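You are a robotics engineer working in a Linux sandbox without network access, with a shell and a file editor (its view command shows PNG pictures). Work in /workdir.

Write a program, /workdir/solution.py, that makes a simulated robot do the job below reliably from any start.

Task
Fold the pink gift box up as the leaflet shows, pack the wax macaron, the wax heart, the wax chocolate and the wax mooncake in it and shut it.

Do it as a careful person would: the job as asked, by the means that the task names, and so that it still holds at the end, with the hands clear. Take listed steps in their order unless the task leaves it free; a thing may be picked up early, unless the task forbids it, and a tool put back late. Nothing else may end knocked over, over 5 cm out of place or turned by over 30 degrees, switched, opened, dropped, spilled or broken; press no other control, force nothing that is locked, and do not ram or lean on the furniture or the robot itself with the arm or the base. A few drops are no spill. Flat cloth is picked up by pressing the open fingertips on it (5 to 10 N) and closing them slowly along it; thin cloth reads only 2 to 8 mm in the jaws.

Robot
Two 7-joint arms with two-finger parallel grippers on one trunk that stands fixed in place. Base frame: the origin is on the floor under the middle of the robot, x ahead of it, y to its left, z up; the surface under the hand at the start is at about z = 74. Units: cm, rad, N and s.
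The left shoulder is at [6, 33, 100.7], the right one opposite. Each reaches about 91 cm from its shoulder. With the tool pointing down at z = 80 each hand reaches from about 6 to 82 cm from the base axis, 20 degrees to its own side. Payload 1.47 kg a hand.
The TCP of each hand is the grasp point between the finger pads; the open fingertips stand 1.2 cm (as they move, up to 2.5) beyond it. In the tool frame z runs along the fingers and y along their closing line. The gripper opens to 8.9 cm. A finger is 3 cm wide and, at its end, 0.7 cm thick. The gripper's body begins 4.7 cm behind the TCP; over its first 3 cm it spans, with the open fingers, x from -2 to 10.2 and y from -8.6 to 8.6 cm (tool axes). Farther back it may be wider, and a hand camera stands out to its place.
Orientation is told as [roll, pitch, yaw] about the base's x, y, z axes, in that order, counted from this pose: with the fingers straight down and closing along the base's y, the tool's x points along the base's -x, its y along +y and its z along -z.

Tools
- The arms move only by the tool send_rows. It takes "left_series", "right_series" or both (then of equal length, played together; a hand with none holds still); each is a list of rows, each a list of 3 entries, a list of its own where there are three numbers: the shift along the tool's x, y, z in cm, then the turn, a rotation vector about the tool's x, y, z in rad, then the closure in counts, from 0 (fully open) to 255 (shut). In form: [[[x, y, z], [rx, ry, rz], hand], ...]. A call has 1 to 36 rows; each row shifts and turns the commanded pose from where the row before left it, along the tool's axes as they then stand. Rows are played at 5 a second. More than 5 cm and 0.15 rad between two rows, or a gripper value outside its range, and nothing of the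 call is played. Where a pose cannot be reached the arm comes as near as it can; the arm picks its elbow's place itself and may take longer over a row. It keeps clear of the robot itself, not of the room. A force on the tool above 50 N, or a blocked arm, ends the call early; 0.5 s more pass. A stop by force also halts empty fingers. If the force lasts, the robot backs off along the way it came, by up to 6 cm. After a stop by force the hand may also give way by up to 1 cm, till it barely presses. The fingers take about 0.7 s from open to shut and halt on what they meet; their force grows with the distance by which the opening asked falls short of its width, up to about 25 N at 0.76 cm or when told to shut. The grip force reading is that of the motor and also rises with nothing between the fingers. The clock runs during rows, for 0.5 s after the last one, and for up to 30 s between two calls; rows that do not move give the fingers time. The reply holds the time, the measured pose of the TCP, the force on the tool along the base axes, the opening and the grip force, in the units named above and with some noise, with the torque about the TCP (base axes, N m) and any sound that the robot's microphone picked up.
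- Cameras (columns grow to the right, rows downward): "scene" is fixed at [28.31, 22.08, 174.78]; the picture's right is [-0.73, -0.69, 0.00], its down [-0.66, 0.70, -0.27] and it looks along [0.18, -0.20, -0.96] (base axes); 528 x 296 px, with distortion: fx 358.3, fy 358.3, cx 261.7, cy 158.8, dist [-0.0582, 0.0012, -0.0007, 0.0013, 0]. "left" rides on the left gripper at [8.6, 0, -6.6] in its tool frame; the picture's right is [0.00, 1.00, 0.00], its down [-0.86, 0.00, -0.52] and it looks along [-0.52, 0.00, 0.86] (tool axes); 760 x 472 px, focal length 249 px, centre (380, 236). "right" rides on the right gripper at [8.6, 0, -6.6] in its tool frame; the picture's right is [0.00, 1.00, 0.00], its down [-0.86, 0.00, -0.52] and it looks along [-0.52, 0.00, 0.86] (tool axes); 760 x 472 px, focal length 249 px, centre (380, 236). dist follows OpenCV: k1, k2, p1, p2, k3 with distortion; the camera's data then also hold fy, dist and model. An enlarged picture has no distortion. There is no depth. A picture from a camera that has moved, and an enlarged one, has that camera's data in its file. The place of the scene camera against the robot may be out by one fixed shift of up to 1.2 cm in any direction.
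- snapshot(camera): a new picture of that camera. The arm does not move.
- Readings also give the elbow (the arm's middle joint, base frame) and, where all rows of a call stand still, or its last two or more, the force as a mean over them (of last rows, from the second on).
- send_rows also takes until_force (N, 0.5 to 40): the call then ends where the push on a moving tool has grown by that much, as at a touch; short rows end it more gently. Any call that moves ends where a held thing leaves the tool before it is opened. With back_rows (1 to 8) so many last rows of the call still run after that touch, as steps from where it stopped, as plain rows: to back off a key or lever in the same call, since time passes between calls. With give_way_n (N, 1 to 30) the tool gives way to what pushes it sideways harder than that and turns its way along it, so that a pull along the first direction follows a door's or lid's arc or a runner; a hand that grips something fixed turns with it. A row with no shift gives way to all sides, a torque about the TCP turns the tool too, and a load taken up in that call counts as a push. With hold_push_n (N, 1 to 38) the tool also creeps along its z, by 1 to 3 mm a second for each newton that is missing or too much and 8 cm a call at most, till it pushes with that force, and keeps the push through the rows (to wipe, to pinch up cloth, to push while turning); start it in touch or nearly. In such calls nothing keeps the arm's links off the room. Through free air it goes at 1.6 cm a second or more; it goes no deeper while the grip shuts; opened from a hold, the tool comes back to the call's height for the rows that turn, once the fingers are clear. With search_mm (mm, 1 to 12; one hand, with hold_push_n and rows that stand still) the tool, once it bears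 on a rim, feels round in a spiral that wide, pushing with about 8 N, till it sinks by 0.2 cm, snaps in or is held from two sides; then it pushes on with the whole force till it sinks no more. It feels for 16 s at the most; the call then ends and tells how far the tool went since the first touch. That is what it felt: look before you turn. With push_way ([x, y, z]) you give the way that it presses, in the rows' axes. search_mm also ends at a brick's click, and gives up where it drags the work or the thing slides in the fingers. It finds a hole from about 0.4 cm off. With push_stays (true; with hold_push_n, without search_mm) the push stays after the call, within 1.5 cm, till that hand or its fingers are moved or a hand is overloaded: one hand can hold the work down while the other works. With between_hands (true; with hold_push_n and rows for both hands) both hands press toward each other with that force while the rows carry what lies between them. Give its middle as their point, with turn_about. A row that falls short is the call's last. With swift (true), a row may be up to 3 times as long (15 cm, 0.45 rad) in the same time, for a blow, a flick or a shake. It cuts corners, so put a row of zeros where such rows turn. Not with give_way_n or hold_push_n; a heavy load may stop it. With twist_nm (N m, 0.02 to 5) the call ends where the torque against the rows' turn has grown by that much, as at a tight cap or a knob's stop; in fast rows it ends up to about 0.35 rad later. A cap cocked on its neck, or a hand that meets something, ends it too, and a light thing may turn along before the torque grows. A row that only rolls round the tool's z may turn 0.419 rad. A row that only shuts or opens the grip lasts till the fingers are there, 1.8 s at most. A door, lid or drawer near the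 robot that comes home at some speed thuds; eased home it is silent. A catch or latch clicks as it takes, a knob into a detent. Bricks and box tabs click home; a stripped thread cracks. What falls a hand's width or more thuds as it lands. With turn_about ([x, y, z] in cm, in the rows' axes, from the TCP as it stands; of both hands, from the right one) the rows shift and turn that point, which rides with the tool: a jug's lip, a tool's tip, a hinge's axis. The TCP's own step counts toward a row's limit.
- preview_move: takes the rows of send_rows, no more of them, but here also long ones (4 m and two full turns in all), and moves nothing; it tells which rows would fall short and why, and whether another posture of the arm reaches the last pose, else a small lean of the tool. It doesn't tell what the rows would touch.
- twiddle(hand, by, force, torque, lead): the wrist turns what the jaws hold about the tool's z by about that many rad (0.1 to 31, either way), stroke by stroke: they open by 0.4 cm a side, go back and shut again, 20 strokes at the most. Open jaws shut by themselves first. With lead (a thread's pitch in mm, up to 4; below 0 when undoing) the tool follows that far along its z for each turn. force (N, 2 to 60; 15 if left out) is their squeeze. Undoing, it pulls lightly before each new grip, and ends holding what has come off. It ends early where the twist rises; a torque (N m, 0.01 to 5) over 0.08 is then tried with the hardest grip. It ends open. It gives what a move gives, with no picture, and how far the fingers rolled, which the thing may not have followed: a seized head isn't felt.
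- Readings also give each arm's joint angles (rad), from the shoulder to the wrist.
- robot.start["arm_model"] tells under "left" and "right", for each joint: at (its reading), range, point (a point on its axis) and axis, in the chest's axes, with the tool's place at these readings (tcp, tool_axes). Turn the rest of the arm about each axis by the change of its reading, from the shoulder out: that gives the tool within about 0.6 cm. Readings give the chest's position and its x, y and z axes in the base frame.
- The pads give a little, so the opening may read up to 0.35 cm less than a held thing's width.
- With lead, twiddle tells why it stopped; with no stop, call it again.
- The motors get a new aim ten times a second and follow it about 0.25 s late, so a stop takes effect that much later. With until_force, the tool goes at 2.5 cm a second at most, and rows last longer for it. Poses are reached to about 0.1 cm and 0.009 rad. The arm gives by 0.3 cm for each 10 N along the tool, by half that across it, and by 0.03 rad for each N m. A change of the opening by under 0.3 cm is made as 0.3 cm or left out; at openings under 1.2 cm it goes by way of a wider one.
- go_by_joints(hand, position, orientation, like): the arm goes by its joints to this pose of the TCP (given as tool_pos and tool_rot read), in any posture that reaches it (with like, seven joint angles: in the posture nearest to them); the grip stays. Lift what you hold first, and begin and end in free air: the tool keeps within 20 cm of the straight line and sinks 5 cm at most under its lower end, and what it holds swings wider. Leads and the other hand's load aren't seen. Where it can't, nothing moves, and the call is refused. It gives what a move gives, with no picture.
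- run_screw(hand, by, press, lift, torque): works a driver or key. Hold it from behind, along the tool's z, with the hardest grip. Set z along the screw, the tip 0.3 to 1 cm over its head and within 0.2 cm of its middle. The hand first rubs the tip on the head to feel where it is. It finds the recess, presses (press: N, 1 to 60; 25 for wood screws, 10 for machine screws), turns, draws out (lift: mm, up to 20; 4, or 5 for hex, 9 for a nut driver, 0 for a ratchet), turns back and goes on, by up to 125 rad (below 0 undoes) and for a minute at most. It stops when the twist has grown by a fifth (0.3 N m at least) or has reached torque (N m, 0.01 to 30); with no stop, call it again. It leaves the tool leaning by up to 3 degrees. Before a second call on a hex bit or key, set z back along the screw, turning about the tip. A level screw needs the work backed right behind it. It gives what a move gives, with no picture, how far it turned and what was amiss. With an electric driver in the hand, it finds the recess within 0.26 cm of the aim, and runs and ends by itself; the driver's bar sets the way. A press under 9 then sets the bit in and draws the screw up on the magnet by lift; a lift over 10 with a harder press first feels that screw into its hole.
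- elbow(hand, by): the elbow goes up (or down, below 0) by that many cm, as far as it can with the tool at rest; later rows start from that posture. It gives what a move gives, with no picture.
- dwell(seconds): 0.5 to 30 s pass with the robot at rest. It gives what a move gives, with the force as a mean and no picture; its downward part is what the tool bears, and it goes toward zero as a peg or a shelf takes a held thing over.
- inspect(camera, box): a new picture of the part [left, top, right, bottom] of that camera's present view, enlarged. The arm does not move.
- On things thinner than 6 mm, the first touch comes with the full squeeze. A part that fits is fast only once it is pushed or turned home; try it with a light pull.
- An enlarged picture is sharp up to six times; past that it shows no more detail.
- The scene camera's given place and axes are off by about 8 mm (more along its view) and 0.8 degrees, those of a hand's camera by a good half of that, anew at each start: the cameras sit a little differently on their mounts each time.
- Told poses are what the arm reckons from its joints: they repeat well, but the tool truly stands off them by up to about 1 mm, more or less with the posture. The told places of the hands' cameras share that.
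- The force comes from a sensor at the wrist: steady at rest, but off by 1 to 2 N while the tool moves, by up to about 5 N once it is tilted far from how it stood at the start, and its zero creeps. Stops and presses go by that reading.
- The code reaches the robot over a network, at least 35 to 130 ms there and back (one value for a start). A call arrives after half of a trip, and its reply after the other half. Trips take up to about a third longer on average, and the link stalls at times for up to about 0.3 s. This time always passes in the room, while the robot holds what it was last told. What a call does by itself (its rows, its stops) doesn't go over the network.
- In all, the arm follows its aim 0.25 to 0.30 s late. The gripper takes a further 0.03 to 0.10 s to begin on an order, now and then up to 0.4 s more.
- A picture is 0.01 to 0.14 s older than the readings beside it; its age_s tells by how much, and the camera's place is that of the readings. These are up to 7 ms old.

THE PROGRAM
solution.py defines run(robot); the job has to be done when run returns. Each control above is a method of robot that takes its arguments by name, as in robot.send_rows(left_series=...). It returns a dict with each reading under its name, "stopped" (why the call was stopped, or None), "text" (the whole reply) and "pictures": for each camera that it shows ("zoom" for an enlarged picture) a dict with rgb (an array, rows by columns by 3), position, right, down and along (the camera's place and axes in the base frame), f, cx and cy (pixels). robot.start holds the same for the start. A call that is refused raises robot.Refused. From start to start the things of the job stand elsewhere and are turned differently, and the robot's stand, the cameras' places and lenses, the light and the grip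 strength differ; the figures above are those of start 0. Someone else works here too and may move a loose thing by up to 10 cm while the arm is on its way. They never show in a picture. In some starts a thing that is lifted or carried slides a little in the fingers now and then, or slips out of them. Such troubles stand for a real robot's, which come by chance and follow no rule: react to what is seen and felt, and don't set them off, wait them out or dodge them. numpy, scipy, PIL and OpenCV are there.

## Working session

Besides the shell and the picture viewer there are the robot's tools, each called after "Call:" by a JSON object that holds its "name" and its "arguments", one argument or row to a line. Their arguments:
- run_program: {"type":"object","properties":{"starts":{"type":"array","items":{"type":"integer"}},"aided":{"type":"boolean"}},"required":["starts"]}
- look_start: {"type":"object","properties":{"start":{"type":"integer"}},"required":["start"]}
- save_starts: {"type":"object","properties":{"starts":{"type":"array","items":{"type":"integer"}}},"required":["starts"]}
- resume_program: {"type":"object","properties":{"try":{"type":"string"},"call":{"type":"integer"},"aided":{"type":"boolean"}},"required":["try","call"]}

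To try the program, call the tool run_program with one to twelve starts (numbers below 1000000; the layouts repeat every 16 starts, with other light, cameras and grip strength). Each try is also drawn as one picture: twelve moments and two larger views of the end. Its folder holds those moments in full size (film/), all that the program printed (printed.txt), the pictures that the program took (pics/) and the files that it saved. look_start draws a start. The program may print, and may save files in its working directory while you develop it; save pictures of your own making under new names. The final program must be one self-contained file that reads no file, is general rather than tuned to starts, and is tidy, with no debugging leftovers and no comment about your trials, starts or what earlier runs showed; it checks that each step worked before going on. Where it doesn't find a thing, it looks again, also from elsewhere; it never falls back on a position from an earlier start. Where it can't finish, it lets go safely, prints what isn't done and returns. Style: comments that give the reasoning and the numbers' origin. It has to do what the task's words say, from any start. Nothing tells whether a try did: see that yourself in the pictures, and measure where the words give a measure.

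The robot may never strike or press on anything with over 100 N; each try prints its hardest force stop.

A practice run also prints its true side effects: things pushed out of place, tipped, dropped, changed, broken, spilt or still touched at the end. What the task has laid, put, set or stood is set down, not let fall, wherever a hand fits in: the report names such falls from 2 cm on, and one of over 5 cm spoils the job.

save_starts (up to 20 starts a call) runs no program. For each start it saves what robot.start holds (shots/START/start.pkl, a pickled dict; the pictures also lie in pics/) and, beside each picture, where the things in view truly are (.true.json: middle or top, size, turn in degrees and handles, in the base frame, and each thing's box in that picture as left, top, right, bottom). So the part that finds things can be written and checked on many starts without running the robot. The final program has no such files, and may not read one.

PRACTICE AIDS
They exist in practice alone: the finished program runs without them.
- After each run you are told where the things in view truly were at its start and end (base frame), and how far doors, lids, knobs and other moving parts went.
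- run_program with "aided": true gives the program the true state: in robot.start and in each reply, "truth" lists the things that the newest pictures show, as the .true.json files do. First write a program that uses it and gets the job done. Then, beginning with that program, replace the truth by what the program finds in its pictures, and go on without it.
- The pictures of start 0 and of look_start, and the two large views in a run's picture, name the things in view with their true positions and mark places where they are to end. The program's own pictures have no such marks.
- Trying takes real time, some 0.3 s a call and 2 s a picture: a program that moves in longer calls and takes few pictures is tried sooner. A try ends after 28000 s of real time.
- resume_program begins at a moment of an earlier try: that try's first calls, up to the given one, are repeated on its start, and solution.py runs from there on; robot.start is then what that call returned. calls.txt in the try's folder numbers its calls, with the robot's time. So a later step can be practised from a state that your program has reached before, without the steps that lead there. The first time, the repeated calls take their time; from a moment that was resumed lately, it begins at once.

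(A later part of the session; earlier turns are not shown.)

```bash
cd /workdir; for r in 052 056 060 062; do echo "=== $r"; grep -A12 "^def run" runs/${r}_start2/solution.py | cut -c1-250 | head -14; cat runs/${r}_start2/printed.txt | cut -c1-200; done
```

```text
=== 052
def run(robot):
    setup(robot); see('left'); step6()
pinch 0.95 l tip [ 0.08 -5.48  1.84] F [-0.1 -0.3  0.2] [89.5, 87.5, 93.3] [52.6, -4.4, 74.2] 180.0 0
tilted l tip [ 0.04 -6.51  1.79] F [-0.1 -0.7  0.2] [0.2, 0.1, 0.0] [52.7, 2.7, 77.5] 180.0 35
grip 0.27 r tip [-0.   14.05 14.26] F [ 0.3 -0.3 -0.4] [0.2, -0.6, -0.2] [52.7, 2.7, 77.6] 180.0 35
15 r tip [-0.02 14.89 12.78] F [ 0.7  0.4 -0.3] [0.2, 4.8, -0.2] [52.7, 2.1, 76.7] 180.0 25
[-0.2 -1.2  0.8]
30 r tip [-0.07 15.2  11.  ] F [ 0.2  2.9 -0.4] [0.2, 8.0, -0.5] [52.7, 1.8, 75.6] 180.0 13
[-0.3 -3.3  1. ]
45 r tip [-0.04 15.07  9.15] F [ 0.3  2.5 -0.2] [0.2, 9.1, -1.2] [52.7, 1.6, 74.3] 180.0 2
[ 0.1 -3.4  1.2]
60 r tip [-0.07 12.39 11.18] F [ 0.   2.8 -0.1] [0.2, 5.9, -0.8] [52.7, 1.6, 74.3] 180.0 1
[-0.  -3.   1.2]
75 r tip [-0.03  9.35 12.36] F [-0.4  2.4  0.1] [0.2, 4.3, -0.8] [52.7, 1.6, 74.2] 180.0 0
[ 0.8 -2.5  1.9]
90 r tip [-0.03  6.02 12.87] F [-0.4  1.7  0.3] [0.2, 3.1, -0.9] [52.7, 1.5, 74.2] 180.0 0
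[-0.  -2.5  0.5]
rest box [52.7, 1.5, 74.2] 180.0 0 {'wt': 85.5, 'iw': 95.2, 'fw': 89.7, 'lfe': 89.5, 'rs': 88.7, 'ls': 88.7, 'rbe': 84.8, 'lbe': 84.8, 'bw': 46.3}
=== 056
def run(robot):
    setup(robot); see('left'); b.g['left']=255; L.by([0,0,-.5]); L.log('press')
    wing(1,45); wing(-1,45); flapfold()
press l tip [-0.05 -5.46  1.83] F [ 1.6 -1.6  7.8] [] [52.8, 1.4, 74.1] 180.0 0
116 w0.30 LF[ 1.1 -0.3  8. ] r tip [ 6.   11.58 13.09] F [-0.8 -0.   0. ] [114.5, 46.0, 1.9, -0.3] [52.8, 1.3, 74.2] 179.0 0
rest w3.00 LF[-0.8 -0.5  8.5] r tip [ 8.69 17.18 18.5 ] F [ 0.3  0.  -0.5] [67.7, 46.0, 1.9, -0.3] [52.9, 1.4, 74.2] 180.0 0
in w6.99 LF[-0.9 -0.4  5. ] r tip [ 9.07 12.44 11.82] F [ 0.2  0.4 -0.2] [67.6, 46.0, 1.6, -0.3] [53.0, 1.4, 74.2] 180.0 0
85 w3.08 LF[-2.5  0.3  4.8] r tip [ 7.59 13.6  11.84] F [ 1.7  0.4 -0.2] [76.1, 46.0, 1.9, -0.3] [53.0, 1.4, 74.2] -180.0 0
130 w1.98 LF[-1.4  0.2  6.7] r tip [ 7.24 13.25 12.14] F [4.1 1.  0.9] [110.7, 46.0, 1.8, -0.3] [53.2, 1.4, 74.1] -179.0 0
under w2.01 LF[-3.2 -0.5  6.1] r tip [ 5.06 12.88 12.26] F [ 4.5  0.3 -0.4] [147.8, 46.0, 1.1, -0.3] [53.4, 1.5, 74.2] -178.0 0
sq w1.06 LF[-2.2 -1.7  6.4] r tip [ 4.94 13.31 12.09] F [ 1.9 -0.3 -0.8] [165.7, 46.0, 0.6, -0.3] [53.2, 1.6, 74.2] -179.0 1
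rest w6.00 LF[ 1.3 -1.5 11.1] r tip [ 6.15 20.3  17.07] F [ 0.5 -0.1 -0.2] [97.0, 46.0, 0.9, -0.3] [53.0, 1.4, 74.2] 180.0 0
116 w0.30 LF[ 2.1 -2.1  7.9] r tip [-6.09 11.58 13.11] F [-2.2  1.3 -0.8] [116.4, 45.2, -3.2, -3.4] [52.8, 1.4, 74.2] 179.0 1
rest w3.00 LF[ 2.  -0.9  7. ] r tip [-8.6  17.28 18.48] F [0.4 0.  0. ] [68.8, 45.2, -3.2, -1.3] [52.9, 1.4, 74.2] 180.0 0
in w6.99 LF[ 2.4 -1.1  7.3] r tip [-9.09 12.5  11.83] F [ 0.4  0.3 -0.4] [68.8, 45.2, 1.9, -0.5] [52.9, 1.4, 74.2] 180.0 0
85 w3.12 LF[ 2.7 -2.   8.9] r tip [-7.58 13.56 11.86] F [-0.8  0.4 -0.2] [85.3, 45.2, 2.0, -0.5] [52.8, 1.4, 74.2] 179.0 0
130 w1.98 LF[ 2.  -1.2  6.7] r tip [-7.27 13.34 12.24] F [-3.6  0.3 -0.6] [116.6, 45.2, 1.8, -0.5] [52.6, 1.4, 74.2] 178.0 0
under w2.05 LF[ 3.3 -0.6  7.7] r tip [-5.1  13.09 12.36] F [-2.6  0.9 -0.2] [147.5, 45.2, 1.1, -0.5] [52.5, 1.3, 74.2] 178.0 0
sq w1.25 LF[ 2.6 -0.8  7.5] r tip [-4.96 13.33 12.09] F [-1.4  0.5 -0.2] [163.3, 45.2, 0.8, -0.5] [52.7, 1.4, 74.2] 179.0 0
rest w6.04 LF[ 0.9 -1.1  9.6] r tip [-6.06 20.25 17.07] F [ 0.7 -0.2 -0.1] [98.1, 45.4, 0.8, -0.4] [52.9, 1.4, 74.2] 180.0 0
flap r tip [-0.   16.63 12.2 ] F [1.3 1.  1.5] [45.4, 2.6, 67.7, 98.0, 96.9] [52.9, 1.3, 74.1] 180.0 0
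rest box [52.9, 1.4, 74.1] 180.0 0 {'wt': 85.3, 'iw': 95.4, 'fw': 89.7, 'lfe': 89.5, 'lf': 38.5, 'rs': 88.7, 'ls': 88.7, 'rbe': 83.8, 'lbe': 83.8, 'bw': 40.2}
rest box [52.9, 1.4, 74.2] 180.0 0 {'wt': 85.3, 'iw': 95.4, 'fw': 89.7, 'lfe': 89.5, 'lf': 38.5, 'rs': 88.7, 'ls': 88.7, 'rbe': 83.8, 'lbe': 83.8, 'bw': 40.2}
=== 060
def run(robot):
    setup(robot); h=L; see('left'); h.off=np.array([0,0,2.43])
    lg=lambda t:print(t,'w%.2f %.1f'%(b.last['left_width'],b.last['left_finger_force']),'Lt',L.tip(),'LF',L.F().round(1),'RF',Rt.F().round(1),Rt.tip()[1:],[b.th[n]['now'] for n in FW[:3]],b.th['pink gift box']['centre'][:2],b.th['pink gift box']['yaw
    b.g['left']=gof(1.8); still(h); lg('s')
    b.go(left=[(None,None,gof(2.2))]*3); lg('o')
    for i in range(2):
        h.by(np.array([0,-5.1,2.0])-h.tip()); 
    b.sync('left'); lg('c')
    h.to([-3,-5.15,2.0],B.look(tilt(-8,0),[-1,0,0]),step=1); h.to([-3,-5.35,2.0],g=gof(1.6)); still(h,3); lg('s')
    Rt.by([0,0,2]); still(Rt); b.sync('right'); lg('off'); see('left'); Rt.to([2,4,7])
    R=B.look(tilt(20,8),[0,1,0])
    Rt.to([5,1,8],R); Rt.to([5,-5.4,6.5])
    Rt.to([5,-5.4,4],step=.25,until_force=3); lg('t')
s w1.86 0.8 Lt [ 0.01 -5.11  2.03] LF [-0.9  1.3  1.6] RF [ 1.1  1.2 19.4] [2.67 1.11] [88.8, 43.9, 112.7] [52.5, -4.5] -180.0
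o w2.20 1.3 Lt [-0.01 -5.23  1.96] LF [0.3 1.8 2.6] RF [ 1.1  1.2 19.3] [2.67 1.11] [88.8, 43.5, 112.9] [52.5, -4.5] -180.0
c w2.24 1.8 Lt [ 0.17 -4.99  1.83] LF [-1.3  2.5  0. ] RF [ 1.  1. 19.] [2.66 1.11] [88.2, 41.6, 110.9] [52.5, -4.5] -180.0
s w1.56 3.0 Lt [-2.91 -5.23  1.98] LF [0.8 3.3 0.1] RF [ 0.3  0.6 18.8] [2.63 1.11] [90.1, 39.7, 123.2] [52.6, -4.5] 180.0
off w1.60 3.1 Lt [-3.11 -5.42  2.07] LF [-0.1 -0.5  0.4] RF [ 0.3 -0.1 -0.2] [2.74 1.84] [90.0, 40.0, 122.6] [52.8, -4.3] 180.0
t w1.60 3.2 Lt [-2.83 -5.24  2.01] LF [-0.1 -0.6  0.3] RF [0.2 0.5 1.2] [-5.38  4.78] [90.0, 40.4, 122.3] [52.8, -4.3] 180.0
0 w1.60 3.7 Lt [-2.83 -5.25  2.  ] LF [-0.4 -0.7  0.3] RF [-0.2  1.3  4.9] [-5.4   4.73] [90.0, 40.4, 122.3] [52.8, -4.3] 180.0
1 w1.60 3.2 Lt [-2.84 -5.27  1.98] LF [-1.1 -0.9  0.2] RF [ 2.   1.5 10.2] [-5.44  4.69] [90.0, 40.6, 122.1] [52.8, -4.3] 180.0
2 w1.60 3.3 Lt [-2.84 -5.27  1.98] LF [-1.6 -1.3  0.3] RF [ 2.7  2.6 14.6] [-5.45  4.61] [89.8, 42.4, 120.7] [52.8, -4.3] 180.0
3 w1.60 3.0 Lt [-2.84 -5.29  1.98] LF [-1.8 -2.   0.3] RF [ 3.1  3.3 19. ] [-5.45  4.57] [89.6, 45.9, 117.7] [52.8, -4.3] 180.0
1.3 w1.37 3.6 Lt [-2.87 -5.39  1.99] LF [ 2.7 -1.6  0.2] RF [ 2.5  3.1 18.3] [-5.42  4.55] [90.0, 50.0, 119.2] [52.8, -4.3] 180.0
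0 w1.29 2.9 Lt [-2.89 -5.38  1.99] LF [ 2.1 -1.3  0.2] RF [ 0.1  1.9 19.3] [-5.38  4.54] [89.9, 52.4, 117.7] [52.9, -4.3] 180.0
1 w1.25 2.8 Lt [-2.98 -5.4   2.02] LF [ 2.1 -1.   0.2] RF [ 0.4  2.1 20.2] [-5.31  4.48] [89.6, 60.2, 111.7] [52.9, -4.3] 180.0
1.0 w0.99 2.0 Lt [-3.06 -5.58  2.03] LF [1.  0.7 0. ] RF [-0.2  1.8 18.8] [-5.31  4.41] [89.8, 70.0, 108.6] [52.9, -4.2] 180.0
   >> heard: click, click
0 w0.99 1.4 Lt [-3.08 -5.62  2.03] LF [0.7 0.5 0. ] RF [ 0.2  1.7 19.6] [-5.26  4.28] [89.5, 81.3, 99.2] [52.9, -4.2] 180.0
1 w0.95 1.8 Lt [-3.09 -5.61  2.03] LF [0.3 0.2 0.1] RF [ 0.5  1.2 21.2] [-5.25  4.27] [89.5, 81.3, 99.2] [52.9, -4.2] 180.0
0 w0.99 1.1 Lt [-3.09 -5.63  2.03] LF [-0.3 -0.2  0.1] RF [ 2.5  2.6 26.4] [-5.27  4.26] [89.5, 81.9, 98.7] [52.9, -4.2] 180.0
1 w0.95 2.1 Lt [-3.1  -5.63  2.03] LF [-1.  -0.3  0. ] RF [ 1.6  2.8 31.4] [-5.29  4.19] [89.6, 86.5, 94.1] [52.9, -4.2] 180.0
2 w0.95 0.8 Lt [-3.1  -5.61  2.04] LF [-1.  -0.1  0. ] RF [ 1.5  2.  31.7] [-5.24  4.14] [89.7, 90.4, 90.3] [52.9, -4.2] 180.0
open w1.56 0.0 Lt [-3.17 -5.64  2.12] LF [-0.3 -0.4 -0. ] RF [ 1.4  1.8 31.1] [-5.24  4.11] [89.8, 93.5, 87.2] [52.9, -4.2] 180.0
0 w1.56 0.0 Lt [-3.16 -5.63  2.12] LF [-0.3 -0.5  0. ] RF [ 0.1  1.3 30.9] [-5.24  4.1 ] [89.8, 94.2, 86.5] [52.9, -4.2] 180.0
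1 w1.56 0.0 Lt [-3.16 -5.64  2.12] LF [-0.3 -0.5  0.1] RF [ 0.4  0.5 31.8] [-5.24  4.1 ] [89.8, 94.2, 86.4] [52.9, -4.2] 180.0
up w1.56 0.3 Lt [-3.21 -5.65  2.09] LF [-0.2 -0.6 -0.1] RF [ 0.2  0.1 -0.1] [-4.39  4.9 ] [89.2, 92.3, 86.7] [52.5, -4.6] -177.0
open w2.96 0.0 Lt [-3.21 -5.65  2.1 ] LF [-0.1 -0.6  0. ] RF [-0.1  0.  -0.1] [-4.41  4.9 ] [89.2, 92.3, 86.7] [52.5, -4.6] -177.0
=== 062
def run(robot):
    setup(robot); see('left'); b.g['left']=255; h=Rt
    def lg(t,c=None):
        if c: b.snap(c)
        print(t,'L',L.tip()[1:],L.F().round(1)[1:],'R',Rt.tip()[1:],Rt.F().round(1)[1:],[b.th[n]['now'] for n in LID[:3]],B.inv(b.th['pink gift box']['centre'])[:2],b.th['pink gift box']['tilt'],b.th['pink gift box']['yaw'])
    b.go(left=[(None,None,gof(3))]*3); L.by([0,0,7]); still(L); b.sync('left'); see('left')
    Q=lambda l:B.look(tilt(0,-l),[0,-1,0]); R=B.look(tilt(0,35),[-1,0,0])
    b.joints('left',B(1,-10,12),Q(20)); b.mv('left',g=255); hold(L,[1,-6.3,4.1],Q(20),N=15); lg('hold','left')
    b.joints('right',B(-1,28,16),R); h.off=np.array([0,0,2.43]); h.to([-1,24,6],R,255)
    def end(bw,lid): return onlid(bw,lid,r=10.85,u=-1)+np.array([0,.75-1.2*.57,-1.2*.82])
    h.path([end(a,0) for a in range(25,91,5)]); lg('up','left')
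    h.path([onlid(90,x,gap=.4,u=-1,r=9.5-x/16) for x in range(10,51,4)]); lg('down','left')
    def V(w,lid,r,dv=0):
hold l tip [ 0.92 -6.22  4.06] F [-0.5  0.1 14.1] [] [52.9, 1.4, 74.2] 180.0 0
hold L [-6.22  4.06] [ 0.1 14.1] R [17.92 17.68] [0.1 0.1] [40.2, 0.6, 38.5] [0. 0.] 0 180.0
up L [-6.39  4.04] [-2.4 14.8] R [ 6.05 13.87] [0.8 0. ] [40.2, 5.9, 38.5] [-0.1  0. ] 3 180.0
down L [-6.22  4.05] [-0.2 14.3] R [1.32 8.6 ] [0.7 1.6] [90.6, 46.5, 38.4] [-0.1  0. ] 0 180.0
open L [-6.23  4.04] [-0.4 14.1] R [2.81 6.72] [0.6 2.2] [90.6, 50.8, 38.4] [-0.1  0. ] 0 180.0
let go L [-11.03   7.07] [-0.6 -0.1] R [2.82 6.69] [0.6 2.3] [90.6, 50.6, 38.4] [-0.1  0. ] 0 180.0
v L [-10.99   7.05] [-0.6 -0.2] R [1.99 5.69] [1.2 2.4] [90.6, 65.3, 38.4] [-0.2 -0.4] 0 180.0
off L [-9.27  5.84] [-0.4  0. ] R [1.93 5.66] [0.9 2. ] [90.6, 65.7, 38.4] [-0.1 -0.5] 0 180.0
15 L [-7.48  6.07] [-0.7  0.1] R [1.91 5.64] [-0.2  2.1] [90.6, 65.8, 38.7] [-0.1 -0.5] 0 180.0
28 L [-7.3   5.43] [-2.6  0.3] R [1.97 5.58] [1.9 2.2] [89.5, 68.0, 46.1] [-0.1 -0.5] 0 -180.0
40 L [-6.93  4.85] [-3.5  0.4] R [1.99 5.58] [2.6 1.8] [89.2, 68.3, 57.6] [-0.1 -0.4] 0 -180.0
52 L [-6.58  4.52] [-4.9  0.3] R [1.98 5.59] [4.4 2.9] [88.8, 68.4, 66.8] [-0.1 -0.4] 0 -180.0
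62 L [-6.18  4.46] [-5.2 -0.1] R [2.   5.68] [4.9 4.1] [88.5, 67.5, 75.8] [-0.1 -0.4] 0 -180.0
72 L [-5.65  4.41] [-5.2  0.2] R [1.93 5.76] [5.7 6.5] [90.0, 64.3, 89.0] [-0.1 -0.4] 0 -179.0
82 L [-5.05  4.43] [-4.1 -0.1] R [1.89 5.79] [4.8 8. ] [90.6, 63.3, 102.6] [-0.2 -0.5] 0 -179.0
   >> stopped in row 1 (right hand): the held thing left the tool; the commanded pose is now the measured one
88 L [-4.77  4.36] [-2.9  0. ] R [1.95 5.6 ] [2.3 1.4] [90.2, 67.0, 109.2] [-0.2 -0.5] 0 -179.0
in L [-4.77  4.36] [-2.9  0. ] R [1.95 5.6 ] [2.3 1.4] [90.2, 67.0, 109.2] [-0.2 -0.5] 0 -179.0
down L [-4.55  4.49] [-2.9  0. ] R [1.83 5.62] [3.7 6.1] [90.6, 65.9, 112.3] [-0.3 -0.5] 0 -179.0
down L [-4.56  4.65] [-1.8  1.5] R [1.81 5.38] [3.1 9.2] [90.6, 69.2, 114.5] [-0.3 -0.6] 0 -179.0
down L [-4.68  4.74] [-3.1  4.5] R [1.73 5.12] [ 3.7 10.8] [90.6, 72.4, 114.8] [-0.3 -0.6] 0 -179.0
down L [-4.75  4.78] [-2.7  3.4] R [1.76 4.89] [ 4.6 13.4] [89.9, 76.5, 115.6] [-0.3 -0.6] 0 -179.0
down L [-4.79  4.77] [-3.   3.5] R [1.69 4.75] [ 6.7 18.1] [90.5, 77.6, 119.1] [-0.3 -0.6] 0 -179.0
x L [-4.79  4.77] [-3.   3.5] R [1.69 4.75] [ 6.7 18.1] [90.5, 77.6, 119.1] [-0.3 -0.6] 0 -179.0
   >> stopped in row 2 (right hand): the held thing left the tool; the commanded pose is now the measured one
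away L [-7.66  5.04] [-0.4 -0.3] R [1.44 4.07] [-0.1  1. ] [89.2, 91.8, 88.2] [-0.1 -1. ] 0 -179.0
down L [-7.65  5.03] [-0.5 -0.2] R [1.71 4.23] [-0.1  0.7] [86.6, 91.7, 87.2] [-0.1 -1. ] 0 -179.0
down L [-7.65  5.04] [-0.6 -0.2] R [1.71 4.21] [0.4 2.1] [86.6, 91.7, 87.2] [-0.1 -1. ] 0 -179.0
down L [-7.65  5.04] [-0.6 -0.2] R [1.66 4.07] [0.6 2.4] [87.0, 93.1, 86.2] [-0.1 -1. ] 0 -179.0
down L [-7.65  5.04] [-0.6 -0.3] R [1.66 4.03] [0.7 3.7] [87.0, 93.5, 85.8] [-0.1 -1. ] 0 -179.0
up L [-7.65  5.04] [-0.8  0. ] R [3.18 6.86] [ 0.1 -0.4] [86.8, 93.6, 85.6] [-0.1 -1. ] 0 -179.0
later L [-7.65  5.04] [-0.7  0. ] R [3.13 6.88] [ 0.1 -0.2] [86.8, 93.6, 85.6] [-0.1 -1. ] 0 -179.0
```

```bash
cd /workdir; for r in 024 025 026 027; do echo "=== $r"; grep -A3 "^def run" runs/${r}_start2/solution.py | cut -c1-250 | head -4; cat runs/${r}_start2/printed.txt | cut -c1-200 | head -50; done
```

```text
=== 024
def run(robot):
    setup(robot); slide(53,-4); sides(); front_up(); b.snap('left'); b.snap('right'); b.snap('scene')
slid r tip [-0.54 -0.46  7.86] F [-0.1  0.3 -0.2] [] [52.5, -4.5, 74.2] 179.0 0
hold l tip [-0.12 -0.93  1.16] F [ 1.4 -0.8 18.4] [] [52.6, -4.6, 74.1] 179.0 0
59 n13 6.8 [52.46 -4.63] r tip [-9.6   1.3   3.25] F [-7.   1.   3.6] [56.5] [52.4, -4.6, 74.1] 178.0 0
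free [52.46 -4.63] r tip [-11.73   1.09   4.07] F [-0.1  0.1  0. ] [24.8] [52.4, -4.6, 74.1] 178.0 0
60 r tip [-10.18   1.14   2.53] F [-2.4  0.4 -1.4] [73.8] [52.4, -4.6, 74.1] 178.0 0
over r tip [-5.95  1.11  2.71] F [-2.5  1.   1.7] [132.3] [52.5, -4.7, 74.1] 178.0 0
rest r tip [-10.5    1.06   7.02] F [-0.2 -0.  -0.2] [80.0] [52.5, -4.6, 74.1] 178.0 0
over r tip [-4.6   3.03  0.67] F [ 0.5  0.4 -0.2] [149.8, 73.9] [52.5, -4.6, 74.1] 178.0 0
rest r tip [-5.94  9.57  7.15] F [ 0.1  0.2 -0.1] [76.8, 73.6] [52.5, -4.6, 74.1] 178.0 0
64 n15 7.6 [53.   -4.45] r tip [9.3  1.35 3.4 ] F [7.2 1.3 5.1] [60.3] [53.1, -4.5, 74.1] 179.0 0
free [52.99 -4.44] r tip [11.76  1.09  4.36] F [0.1 0.  0. ] [26.9] [53.1, -4.5, 74.1] 179.0 0
60 r tip [10.46  1.12  2.53] F [ 3.   0.5 -1.9] [67.9] [53.1, -4.5, 74.1] 179.0 0
over r tip [6.04 1.04 2.64] F [3.  0.5 1. ] [130.6] [53.1, -4.5, 74.1] 179.0 0
rest r tip [10.57  1.14  7.04] F [-0.1  0.1 -0.1] [78.0] [53.1, -4.5, 74.1] 179.0 0
over r tip [4.75 3.03 0.75] F [-0.5  0.5  0.1] [150.5, 73.8] [53.1, -4.5, 74.1] 179.0 0
rest r tip [6.07 9.61 7.17] F [ 0.  -0.2 -0.1] [77.2, 73.7] [53.0, -4.5, 74.1] 179.0 0
hold r tip [-0.09  2.53  1.12] F [-1.2 -0.4 18.2] [] [52.7, -4.3, 74.1] 180.0 0
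over l tip [-4.63 -3.07  0.65] F [ 0.3 -0.2  0.3] [149.6, 75.1] [52.7, -4.3, 74.1] 180.0 0
rest l tip [-5.94 -9.57  7.05] F [-0.5 -0.2 -0.1] [76.2, 74.0] [52.7, -4.3, 74.1] 180.0 0
over l tip [ 4.65 -3.02  0.68] F [-0.4 -0.6  0. ] [149.5, 74.5] [52.7, -4.3, 74.1] 180.0 0
rest l tip [ 6.06 -9.55  7.07] F [-0.1 -0.   0. ] [76.3, 74.2] [52.7, -4.3, 74.1] 180.0 0
 box [52.7, -4.3, 74.1] 180.0 0 {'lbe': 76.7, 'rbe': 77.1, 'ls': 74.0, 'rs': 74.2, 'lfe': 76.1, 'rfe': 76.3}
 box [52.7, -4.3, 74.1] 180.0 0 {'lbe': 76.7, 'rbe': 77.1, 'ls': 74.0, 'rs': 74.2, 'lfe': 76.1, 'rfe': 76.3}
slipped
30 n9 -0.2 [52.68 -4.36] l tip [  0.14 -12.01   4.89] F [-0.2 -0.2  0. ] [3.6, -1.0, -0.6] [52.7, -4.3, 74.1] 180.0 0
free [52.68 -4.36] l tip [  0.15 -14.69   4.19] F [ 0.4 -0.2  0. ] [3.6, -1.0, -0.6] [52.7, -4.3, 74.1] 180.0 0
60 l tip [  0.12 -10.61   6.48] F [ 0.2 -0.4  0.1] [5.4, 8.9, -1.4] [52.7, -4.5, 74.1] 180.0 0
90 l tip [ 0.02 -6.69  7.62] F [-0.  -0.2  0.2] [5.4, 8.9, -1.4, 76.1, 74.0, 76.2, 74.2] [52.7, -4.5, 74.1] 180.0 0
=== 025
def run(robot):
    setup(robot); HOLD[:]=Rt,b.pos('right')+b.rot('right')@Rt.off; front_up(); roll(); b.snap('right')
54 n17 7.1 [52.68 -4.4 ] l tip [ -0.08 -10.48   6.52] F [ 2.4 -6.   4.8] [39.3, 15.0, 13.4] [52.7, -4.4, 74.1] 180.0 0
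free [52.68 -4.4 ] l tip [  0.   -14.02   5.67] F [ 0.1 -0.3  0.1] [14.1, 0.4, -0.1] [52.7, -4.4, 74.1] 180.0 0
60 l tip [ -0.08 -10.77   6.35] F [-1.3 -2.6  0.9] [45.4, 13.1, 10.0] [52.7, -4.6, 74.1] 180.0 0
90 l tip [-0.02 -6.71  7.58] F [-0.5 -1.9  2.7] [80.7, 10.9, 7.9, 86.3, 73.6, 86.2, 72.9] [52.7, -4.6, 74.1] 180.0 0
open l tip [ 0.01 -6.6   7.63] F [-0.  -1.2  2.8] [83.5, 9.3, 6.7, 87.3, 73.6, 87.2, 72.9] [52.7, -4.6, 74.1] 180.0 0
20 l tip [ 0.01 -5.14  7.45] F [-0.2 -1.4  3.4] [91.5, 11.0, 7.5, 93.6, 73.6, 93.5, 72.9] [52.7, -4.6, 74.1] 180.0 0
30 l tip [ 0.04 -4.42  7.26] F [ 0.3 -1.2  4.4] [92.5, 12.9, 9.4, 97.6, 73.5, 97.3, 72.8] [52.7, -4.6, 74.1] 180.0 0
40 l tip [ 0.04 -3.79  6.97] F [ 0.8 -0.4  5.3] [93.2, 15.1, 11.4, 100.4, 73.5, 99.9, 72.8] [52.7, -4.6, 74.1] 180.0 0
50 l tip [ 0.03 -3.24  6.64] F [ 0.9 -0.1  5.8] [93.1, 16.2, 12.6, 100.1, 73.5, 99.6, 72.8] [52.7, -4.6, 74.1] 180.0 0
60 l tip [ 0.02 -2.81  6.14] F [-0.2 -0.3  5.1] [91.8, 15.6, 11.6, 94.7, 73.5, 94.8, 72.8] [52.7, -4.6, 74.1] 180.0 0
70 l tip [-0.   -2.53  5.49] F [-0.6 -0.6  4.2] [91.7, 13.7, 9.9, 94.5, 73.5, 94.3, 72.8] [52.7, -4.6, 74.1] 180.0 0
80 l tip [ 0.01 -2.28  4.94] F [-0.7 -0.7  4.1] [91.8, 14.0, 10.2, 94.8, 73.5, 94.6, 72.8] [52.7, -4.6, 74.1] 180.0 0
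90 l tip [-0.   -2.17  4.46] F [ 0.4 -2.   5.8] [93.9, 11.6, 7.2, 103.1, 73.5, 102.5, 72.8] [52.7, -4.6, 74.1] 180.0 0
100 l tip [-0.03 -2.26  3.99] F [ 1.2 -3.1  6.5] [94.7, 9.1, 6.0, 106.8, 73.3, 105.5, 72.7] [52.7, -4.6, 74.1] 180.0 0
110 l tip [-0.03 -2.4   3.44] F [ 1.1 -3.3  6.4] [94.5, 8.9, 5.8, 105.2, 73.0, 104.6, 72.4] [52.7, -4.6, 74.1] 180.0 0
120 l tip [-0.05 -2.45  3.18] F [-0.  -1.4  8.8] [93.2, 9.9, 7.2, 100.2, 73.0, 99.8, 72.4] [52.7, -4.6, 74.1] 180.0 0
w3.2 4.26 12.9 l tip [-0.08 -2.86  3.23] F [ 4.2 -4.4 17.7] [94.8, 6.8, 5.8, 106.1, 72.9, 105.5, 72.4] [52.7, -4.6, 74.1] 180.0 0
w2.6 4.26 13.2 l tip [-0.09 -3.17  3.2 ] F [ 7.4 -3.  23.6] [94.8, 6.8, 5.8, 106.5, 72.8, 105.5, 72.4] [52.7, -4.6, 74.1] 180.0 0
w2.0 4.26 12.9 l tip [-0.11 -3.49  3.18] F [ 7.9 -1.1 27. ] [94.5, 6.8, 5.8, 104.8, 72.8, 104.4, 72.4] [52.8, -4.6, 74.1] 180.0 0
w1.4 4.26 12.2 l tip [-0.13 -4.07  3.19] F [ 7.8 -1.3 28.4] [89.3, 9.5, 9.0, 90.0, 72.7, 90.0, 72.3] [52.8, -4.6, 74.1] 179.0 0
w0.9 4.26 12.6 l tip [-0.14 -4.35  3.2 ] F [ 7.9 -1.4 28.5] [88.8, 9.8, 9.4, 89.3, 72.7, 89.3, 72.3] [52.8, -4.6, 74.1] 179.0 0
=== 026
def run(robot):
    setup(robot); HOLD[:]=Rt,b.pos('right')+b.rot('right')@Rt.off; see('left'); roll(); b.snap('right')
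30 l tip [ 0.04 -4.57  7.13] F [-0.4 -2.4  0.9] [95.4, 12.6, 9.0, 108.9, 73.5, 108.1, 72.8] [52.7, -4.6, 74.1] 180.0 0
60 l tip [ 0.01 -2.89  5.98] F [-0.6 -3.5  2.8] [97.9, 37.3, 12.6, 121.5, 71.9, 120.0, 71.3] [52.7, -4.6, 74.1] 180.0 0
90 l tip [-0.01 -2.28  5.13] F [ 7.4 -6.7 17.3] [100.3, 47.9, 17.7, 129.5, 71.8, 134.3, 71.5] [52.7, -4.6, 74.1] 180.0 0
100 l tip [-0.02 -2.24  5.02] F [10.5 -8.7 24.8] [100.4, 48.5, 19.4, 131.2, 72.4, 133.3, 70.9] [52.7, -4.6, 74.1] 179.0 0
110 l tip [-0.03 -2.21  4.95] F [11.8 -7.6 30.5] [100.4, 48.5, 21.3, 132.6, 72.8, 134.4, 71.5] [52.8, -4.6, 74.1] 179.0 0
back l tip [ 0.09 -3.67  6.77] F [ 0.3 -1.   0.4] [88.9, 35.8, 12.5, 95.1, 72.9, 94.7, 73.8] [52.8, -4.6, 74.1] 179.0 0
open l tip [ 0.04 -3.65  6.75] F [ 0.4 -0.9  1.8] [87.7, 37.5, 13.7, 93.2, 73.5, 93.2, 73.8] [52.8, -4.6, 74.1] 179.0 0
55 w4.2 4.26 0.1 l tip [-0.02 -2.91  6.26] F [ 1.  -1.7  2.7] [93.0, 36.2, 18.9, 101.2, 74.5, 101.1, 74.6] [52.8, -4.6, 74.1] 179.0 0
70 w4.2 4.29 1.2 l tip [ 0.01 -2.45  5.65] F [ 1.8 -2.4  6.9] [93.0, 33.2, 35.6, 100.5, 74.7, 100.4, 74.8] [52.8, -4.6, 74.1] 179.0 0
80 w4.2 4.33 2.0 l tip [-0.02 -2.13  5.12] F [ 2.6 -1.4  6.9] [92.6, 30.0, 50.2, 99.1, 75.1, 99.0, 75.1] [52.8, -4.6, 74.1] 179.0 0
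90 w4.2 4.37 3.3 l tip [-0.01 -1.97  4.61] F [ 1.7 -0.4  8.9] [92.2, 26.9, 63.1, 97.5, 75.4, 97.5, 75.4] [52.8, -4.6, 74.1] 179.0 0
105 w4.0 4.22 5.4 l tip [-0.01 -1.99  4.12] F [ 5.6 -2.1 15. ] [91.7, 21.8, 77.1, 95.1, 76.1, 95.0, 76.0] [52.8, -4.6, 74.1] 179.0 0
120 w3.7 3.88 8.0 l tip [-0.06 -2.25  3.7 ] F [ 8.3 -3.9 19.5] [91.3, 19.5, 88.0, 93.4, 77.1, 93.4, 77.1] [52.8, -4.6, 74.1] 179.0 0
135 w3.1 3.50 10.0 l tip [-0.05 -2.7   3.3 ] F [ 9.1 -4.5 23.1] [91.1, 20.7, 95.5, 92.8, 78.6, 92.8, 78.6] [52.8, -4.6, 74.1] 179.0 0
150 w2.5 2.93 14.9 l tip [-0.06 -3.24  3.15] F [12.7 -7.2 29.1] [91.0, 22.3, 99.6, 92.5, 79.4, 92.5, 79.4] [52.8, -4.6, 74.1] 179.0 0
165 w1.8 2.74 24.6 l tip [-0.07 -3.69  3.  ] F [ 9.8 -2.1 28.4] [90.4, 22.9, 103.0, 91.5, 80.2, 91.5, 80.2] [52.8, -4.6, 74.1] 179.0 0
180 w1.1 2.55 25.6 l tip [-0.1  -4.2   2.81] F [ 7.3  0.9 26. ] [88.8, 25.8, 106.8, 89.3, 81.1, 89.3, 81.1] [52.8, -4.6, 74.1] 179.0 0
184 w0.9 2.43 23.1 l tip [-0.09 -4.36  2.69] F [ 4.8  3.7 21.1] [88.8, 28.0, 108.8, 89.3, 81.8, 89.3, 81.8] [52.8, -4.6, 74.1] 179.0 0
=== 027
def run(robot):
    setup(robot); slide(53,-4); sides(); front_up(); roll()
slid r tip [-0.42 -0.56  7.81] F [-0.   0.1 -0.2] [] [52.6, -4.6, 74.1] 179.0 0
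hold l tip [-0.12 -0.93  1.14] F [-0.6  0.5 19. ] [] [52.7, -4.7, 74.1] 179.0 0
60 n13 7.3 [52.45 -4.73] r tip [-9.51  1.22  3.28] F [-7.2  1.2  4.6] [57.5] [52.4, -4.7, 74.1] 178.0 0
free [52.45 -4.74] r tip [-11.7    1.06   4.09] F [0.2 0.  0. ] [25.5] [52.4, -4.7, 74.1] 178.0 0
60 r tip [-10.38   1.09   2.85] F [-5.2 -0.3  2.4] [55.7] [52.4, -4.7, 74.1] 178.0 0
over r tip [-5.88  1.05  2.67] F [-2.1  0.2  2.1] [133.1] [52.4, -4.7, 74.1] 177.0 0
142 r tip [-5.75  1.03  2.54] F [-3.8 -0.2  3.8] [135.6, -1.9, -1.9] [52.4, -4.7, 74.1] 177.0 0
149 r tip [-5.63  1.01  2.44] F [-4.   0.   6.3] [138.0, -6.1, -6.1] [52.4, -4.7, 74.1] 177.0 0
156 r tip [-5.51  1.03  2.31] F [-2.4  0.6  9.5] [140.7, -12.2, -12.2] [52.4, -4.7, 74.1] 177.0 0
rest r tip [-10.38   1.01   6.93] F [-0.1 -0.  -0.3] [85.2, -10.7, -10.7] [52.4, -4.7, 74.1] 177.0 0
over r tip [-4.64  3.06  0.65] F [0.7 0.4 0.1] [152.0, 80.5] [52.4, -4.7, 74.1] 177.0 0
rest r tip [-5.91  9.46  6.97] F [-0.1  0.3  0. ] [80.7, 78.0] [52.4, -4.7, 74.1] 177.0 0
63 n15 6.8 [52.89 -4.6 ] r tip [9.33 1.2  3.4 ] F [6.4 2.  4.5] [61.0] [52.9, -4.6, 74.1] 179.0 0
free [52.89 -4.6 ] r tip [11.77  1.04  4.25] F [-0.1  0.1 -0.1] [27.4] [52.9, -4.6, 74.1] 179.0 0
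60 r tip [10.37  0.96  2.58] F [ 3.   0.  -1.8] [70.1] [52.9, -4.6, 74.1] 179.0 0
over r tip [6.05 0.9  2.65] F [3.2 0.1 0.9] [131.5] [52.9, -4.6, 74.1] 179.0 0
142 r tip [5.84 0.91 2.48] F [4.3 0.1 2.6] [135.5, -1.8, -1.8] [52.9, -4.6, 74.1] 179.0 0
149 r tip [5.68 0.91 2.29] F [6.9 0.3 5.9] [138.9, -7.7, -7.7] [52.9, -4.6, 74.1] 179.0 0
156 r tip [5.5  0.89 2.06] F [8.7 2.8 9.8] [143.0, -17.3, -17.3] [52.9, -4.6, 74.1] 179.0 0
rest r tip [10.54  1.01  7.13] F [-0.2  0.3 -0.2] [87.3, -13.4, -13.4] [52.9, -4.6, 74.1] 179.0 0
over r tip [4.73 2.95 0.76] F [-0.6  0.2  0.4] [154.9, 83.2] [52.9, -4.6, 74.1] 179.0 0
rest r tip [6.01 9.49 7.14] F [-0.1 -0.1 -0.3] [79.2, 76.8] [52.9, -4.6, 74.1] 179.0 0
hold r tip [-0.06  2.44  1.11] F [ 0.5  0.2 20.5] [] [52.7, -4.4, 74.1] 179.0 0
over l tip [-4.61 -3.1   0.66] F [ 0.4 -0.2  0.2] [151.6, 81.6] [52.7, -4.4, 74.1] 179.0 0
rest l tip [-5.93 -9.58  7.06] F [-0.3 -0.4 -0.1] [78.2, 76.6] [52.7, -4.4, 74.1] 179.0 0
over l tip [ 4.69 -3.06  0.7 ] F [-0.4 -0.7 -0.1] [152.2, 84.1] [52.7, -4.4, 74.1] 179.0 0
rest l tip [ 5.99 -9.57  7.03] F [ 0.  -0.3 -0.1] [77.8, 77.4] [52.7, -4.4, 74.1] 179.0 0
 box [52.7, -4.4, 74.1] 179.0 0 {'lbe': 80.6, 'rbe': 79.2, 'ls': 76.6, 'rs': 77.4, 'lfe': 78.2, 'rfe': 77.8}
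 box [52.7, -4.4, 74.1] 179.0 0 {'lbe': 80.6, 'rbe': 79.2, 'ls': 76.6, 'rs': 77.4, 'lfe': 78.2, 'rfe': 77.8}
54 n17 5.9 [52.72 -4.53] l tip [ -0.03 -10.6    6.53] F [ 1.  -5.4  3.8] [39.6, 14.3, 12.7] [52.7, -4.5, 74.1] 179.0 0
free [52.72 -4.53] l tip [  0.09 -14.13   5.77] F [-0.1 -0.3  0.1] [13.8, -0.5, -0.2] [52.7, -4.5, 74.1] 179.0 0
60 l tip [  0.04 -10.67   6.48] F [ 0.5 -2.4  0.6] [48.6, 10.1, 8.8] [52.7, -4.7, 74.1] 179.0 0
90 l tip [ 0.03 -6.76  7.62] F [-0.5 -1.6  1.5] [82.0, 8.4, 7.3, 87.2, 76.6, 87.3, 77.4] [52.7, -4.7, 74.1] 179.0 0
30 l tip [-0.04 -4.66  7.45] F [-0.3 -3.1  0.7] [93.7, 12.2, 9.8, 105.6, 76.5, 106.5, 77.2] [52.7, -4.7, 74.1] 179.0 0
60 l tip [-0.09 -2.92  6.27] F [-0.3 -2.6  2.7] [95.2, 37.6, 12.9, 114.7, 75.8, 117.6, 76.9] [52.7, -4.7, 74.1] 179.0 0
90 l tip [-0.09 -2.32  5.16] F [ 4.  -5.1 12.6] [95.6, 50.2, 23.2, 115.3, 77.0, 120.7, 76.8] [52.7, -4.7, 74.1] 179.0 0
100 l tip [-0.09 -2.33  4.91] F [ 5.  -5.  17.2] [95.4, 45.2, 35.5, 115.1, 77.4, 119.7, 76.8] [52.7, -4.7, 74.1] 179.0 0
110 l tip [-0.1 -2.3  4.8] F [ 8.7 -6.4 23.3] [95.3, 43.7, 39.7, 115.3, 77.8, 119.6, 77.2] [52.7, -4.7, 74.1] 179.0 0
back l tip [ 0.05 -3.76  7.07] F [ 0.7 -0.8  1. ] [81.0, 31.1, 27.7, 87.4, 80.1, 87.4, 80.4] [52.7, -4.8, 74.1] 179.0 0
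open l tip [ 0.04 -3.74  7.05] F [-0.4 -1.4  1.2] [59.6, 26.6, 24.1, 81.7, 80.1, 81.9, 80.4] [52.7, -4.7, 74.1] 179.0 0
55 w4.2 4.26 0.7 l tip [-0.06 -3.07  6.64] F [-0.2 -2.   3.6] [69.2, 35.4, 27.0, 84.3, 79.9, 84.5, 80.3] [52.7, -4.7, 74.1] 179.0 0
70 w4.2 4.37 4.7 l tip [-0.05 -2.45  5.91] F [ 1.2 -1.9  6.4] [82.5, 35.3, 25.4, 87.7, 79.9, 87.8, 80.3] [52.7, -4.7, 74.1] 179.0 0
80 w4.2 4.48 7.9 l tip [-0.03 -2.17  5.61] F [ 2.8 -1.1  9.3] [85.7, 36.1, 25.3, 88.5, 79.9, 88.5, 80.3] [52.7, -4.7, 74.1] 179.0 0
90 w4.2 4.64 12.8 l tip [-0.04 -2.    5.2 ] F [ 2.7 -0.9 12.3] [86.0, 41.6, 25.4, 88.9, 79.9, 88.7, 80.3] [52.7, -4.7, 74.1] 179.0 0
105 w4.0 4.22 1.9 l tip [-0.05 -2.18  3.91] F [ 0.4 -0.8  5.9] [75.1, 52.9, 40.1, 85.9, 79.9, 86.0, 80.3] [52.7, -4.7, 74.1] 179.0 0
120 w3.7 3.88 2.6 l tip [-0.06 -2.25  3.3 ] F [0.1 1.1 7. ] [74.0, 58.0, 42.0, 85.6, 80.0, 85.7, 80.3] [52.7, -4.7, 74.1] 179.0 0
135 w3.1 3.46 4.5 l tip [-0.09 -2.56  2.79] F [1.5 2.6 8.7] [72.0, 55.3, 49.6, 85.2, 80.5, 85.3, 80.5] [52.7, -4.7, 74.1] 179.0 0
150 w2.5 2.89 9.0 l tip [-0.05 -2.76  2.66] F [ 0.1  7.9 10.4] [71.6, 53.4, 53.5, 85.2, 80.8, 85.2, 80.8] [52.7, -4.7, 74.1] 179.0 0
165 w1.8 2.89 18.9 l tip [-0.07 -3.18  2.59] F [ 0.8  9.8 11.5] [71.0, 52.7, 55.4, 85.1, 81.1, 85.1, 81.1] [52.7, -4.6, 74.1] 179.0 0
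180 w1.1 2.89 19.1 l tip [-0.06 -3.85  2.58] F [ 0.1 10.9 12. ] [68.7, 52.6, 57.5, 84.8, 81.8, 84.8, 81.8] [52.7, -4.5, 74.1] 179.0 0
```

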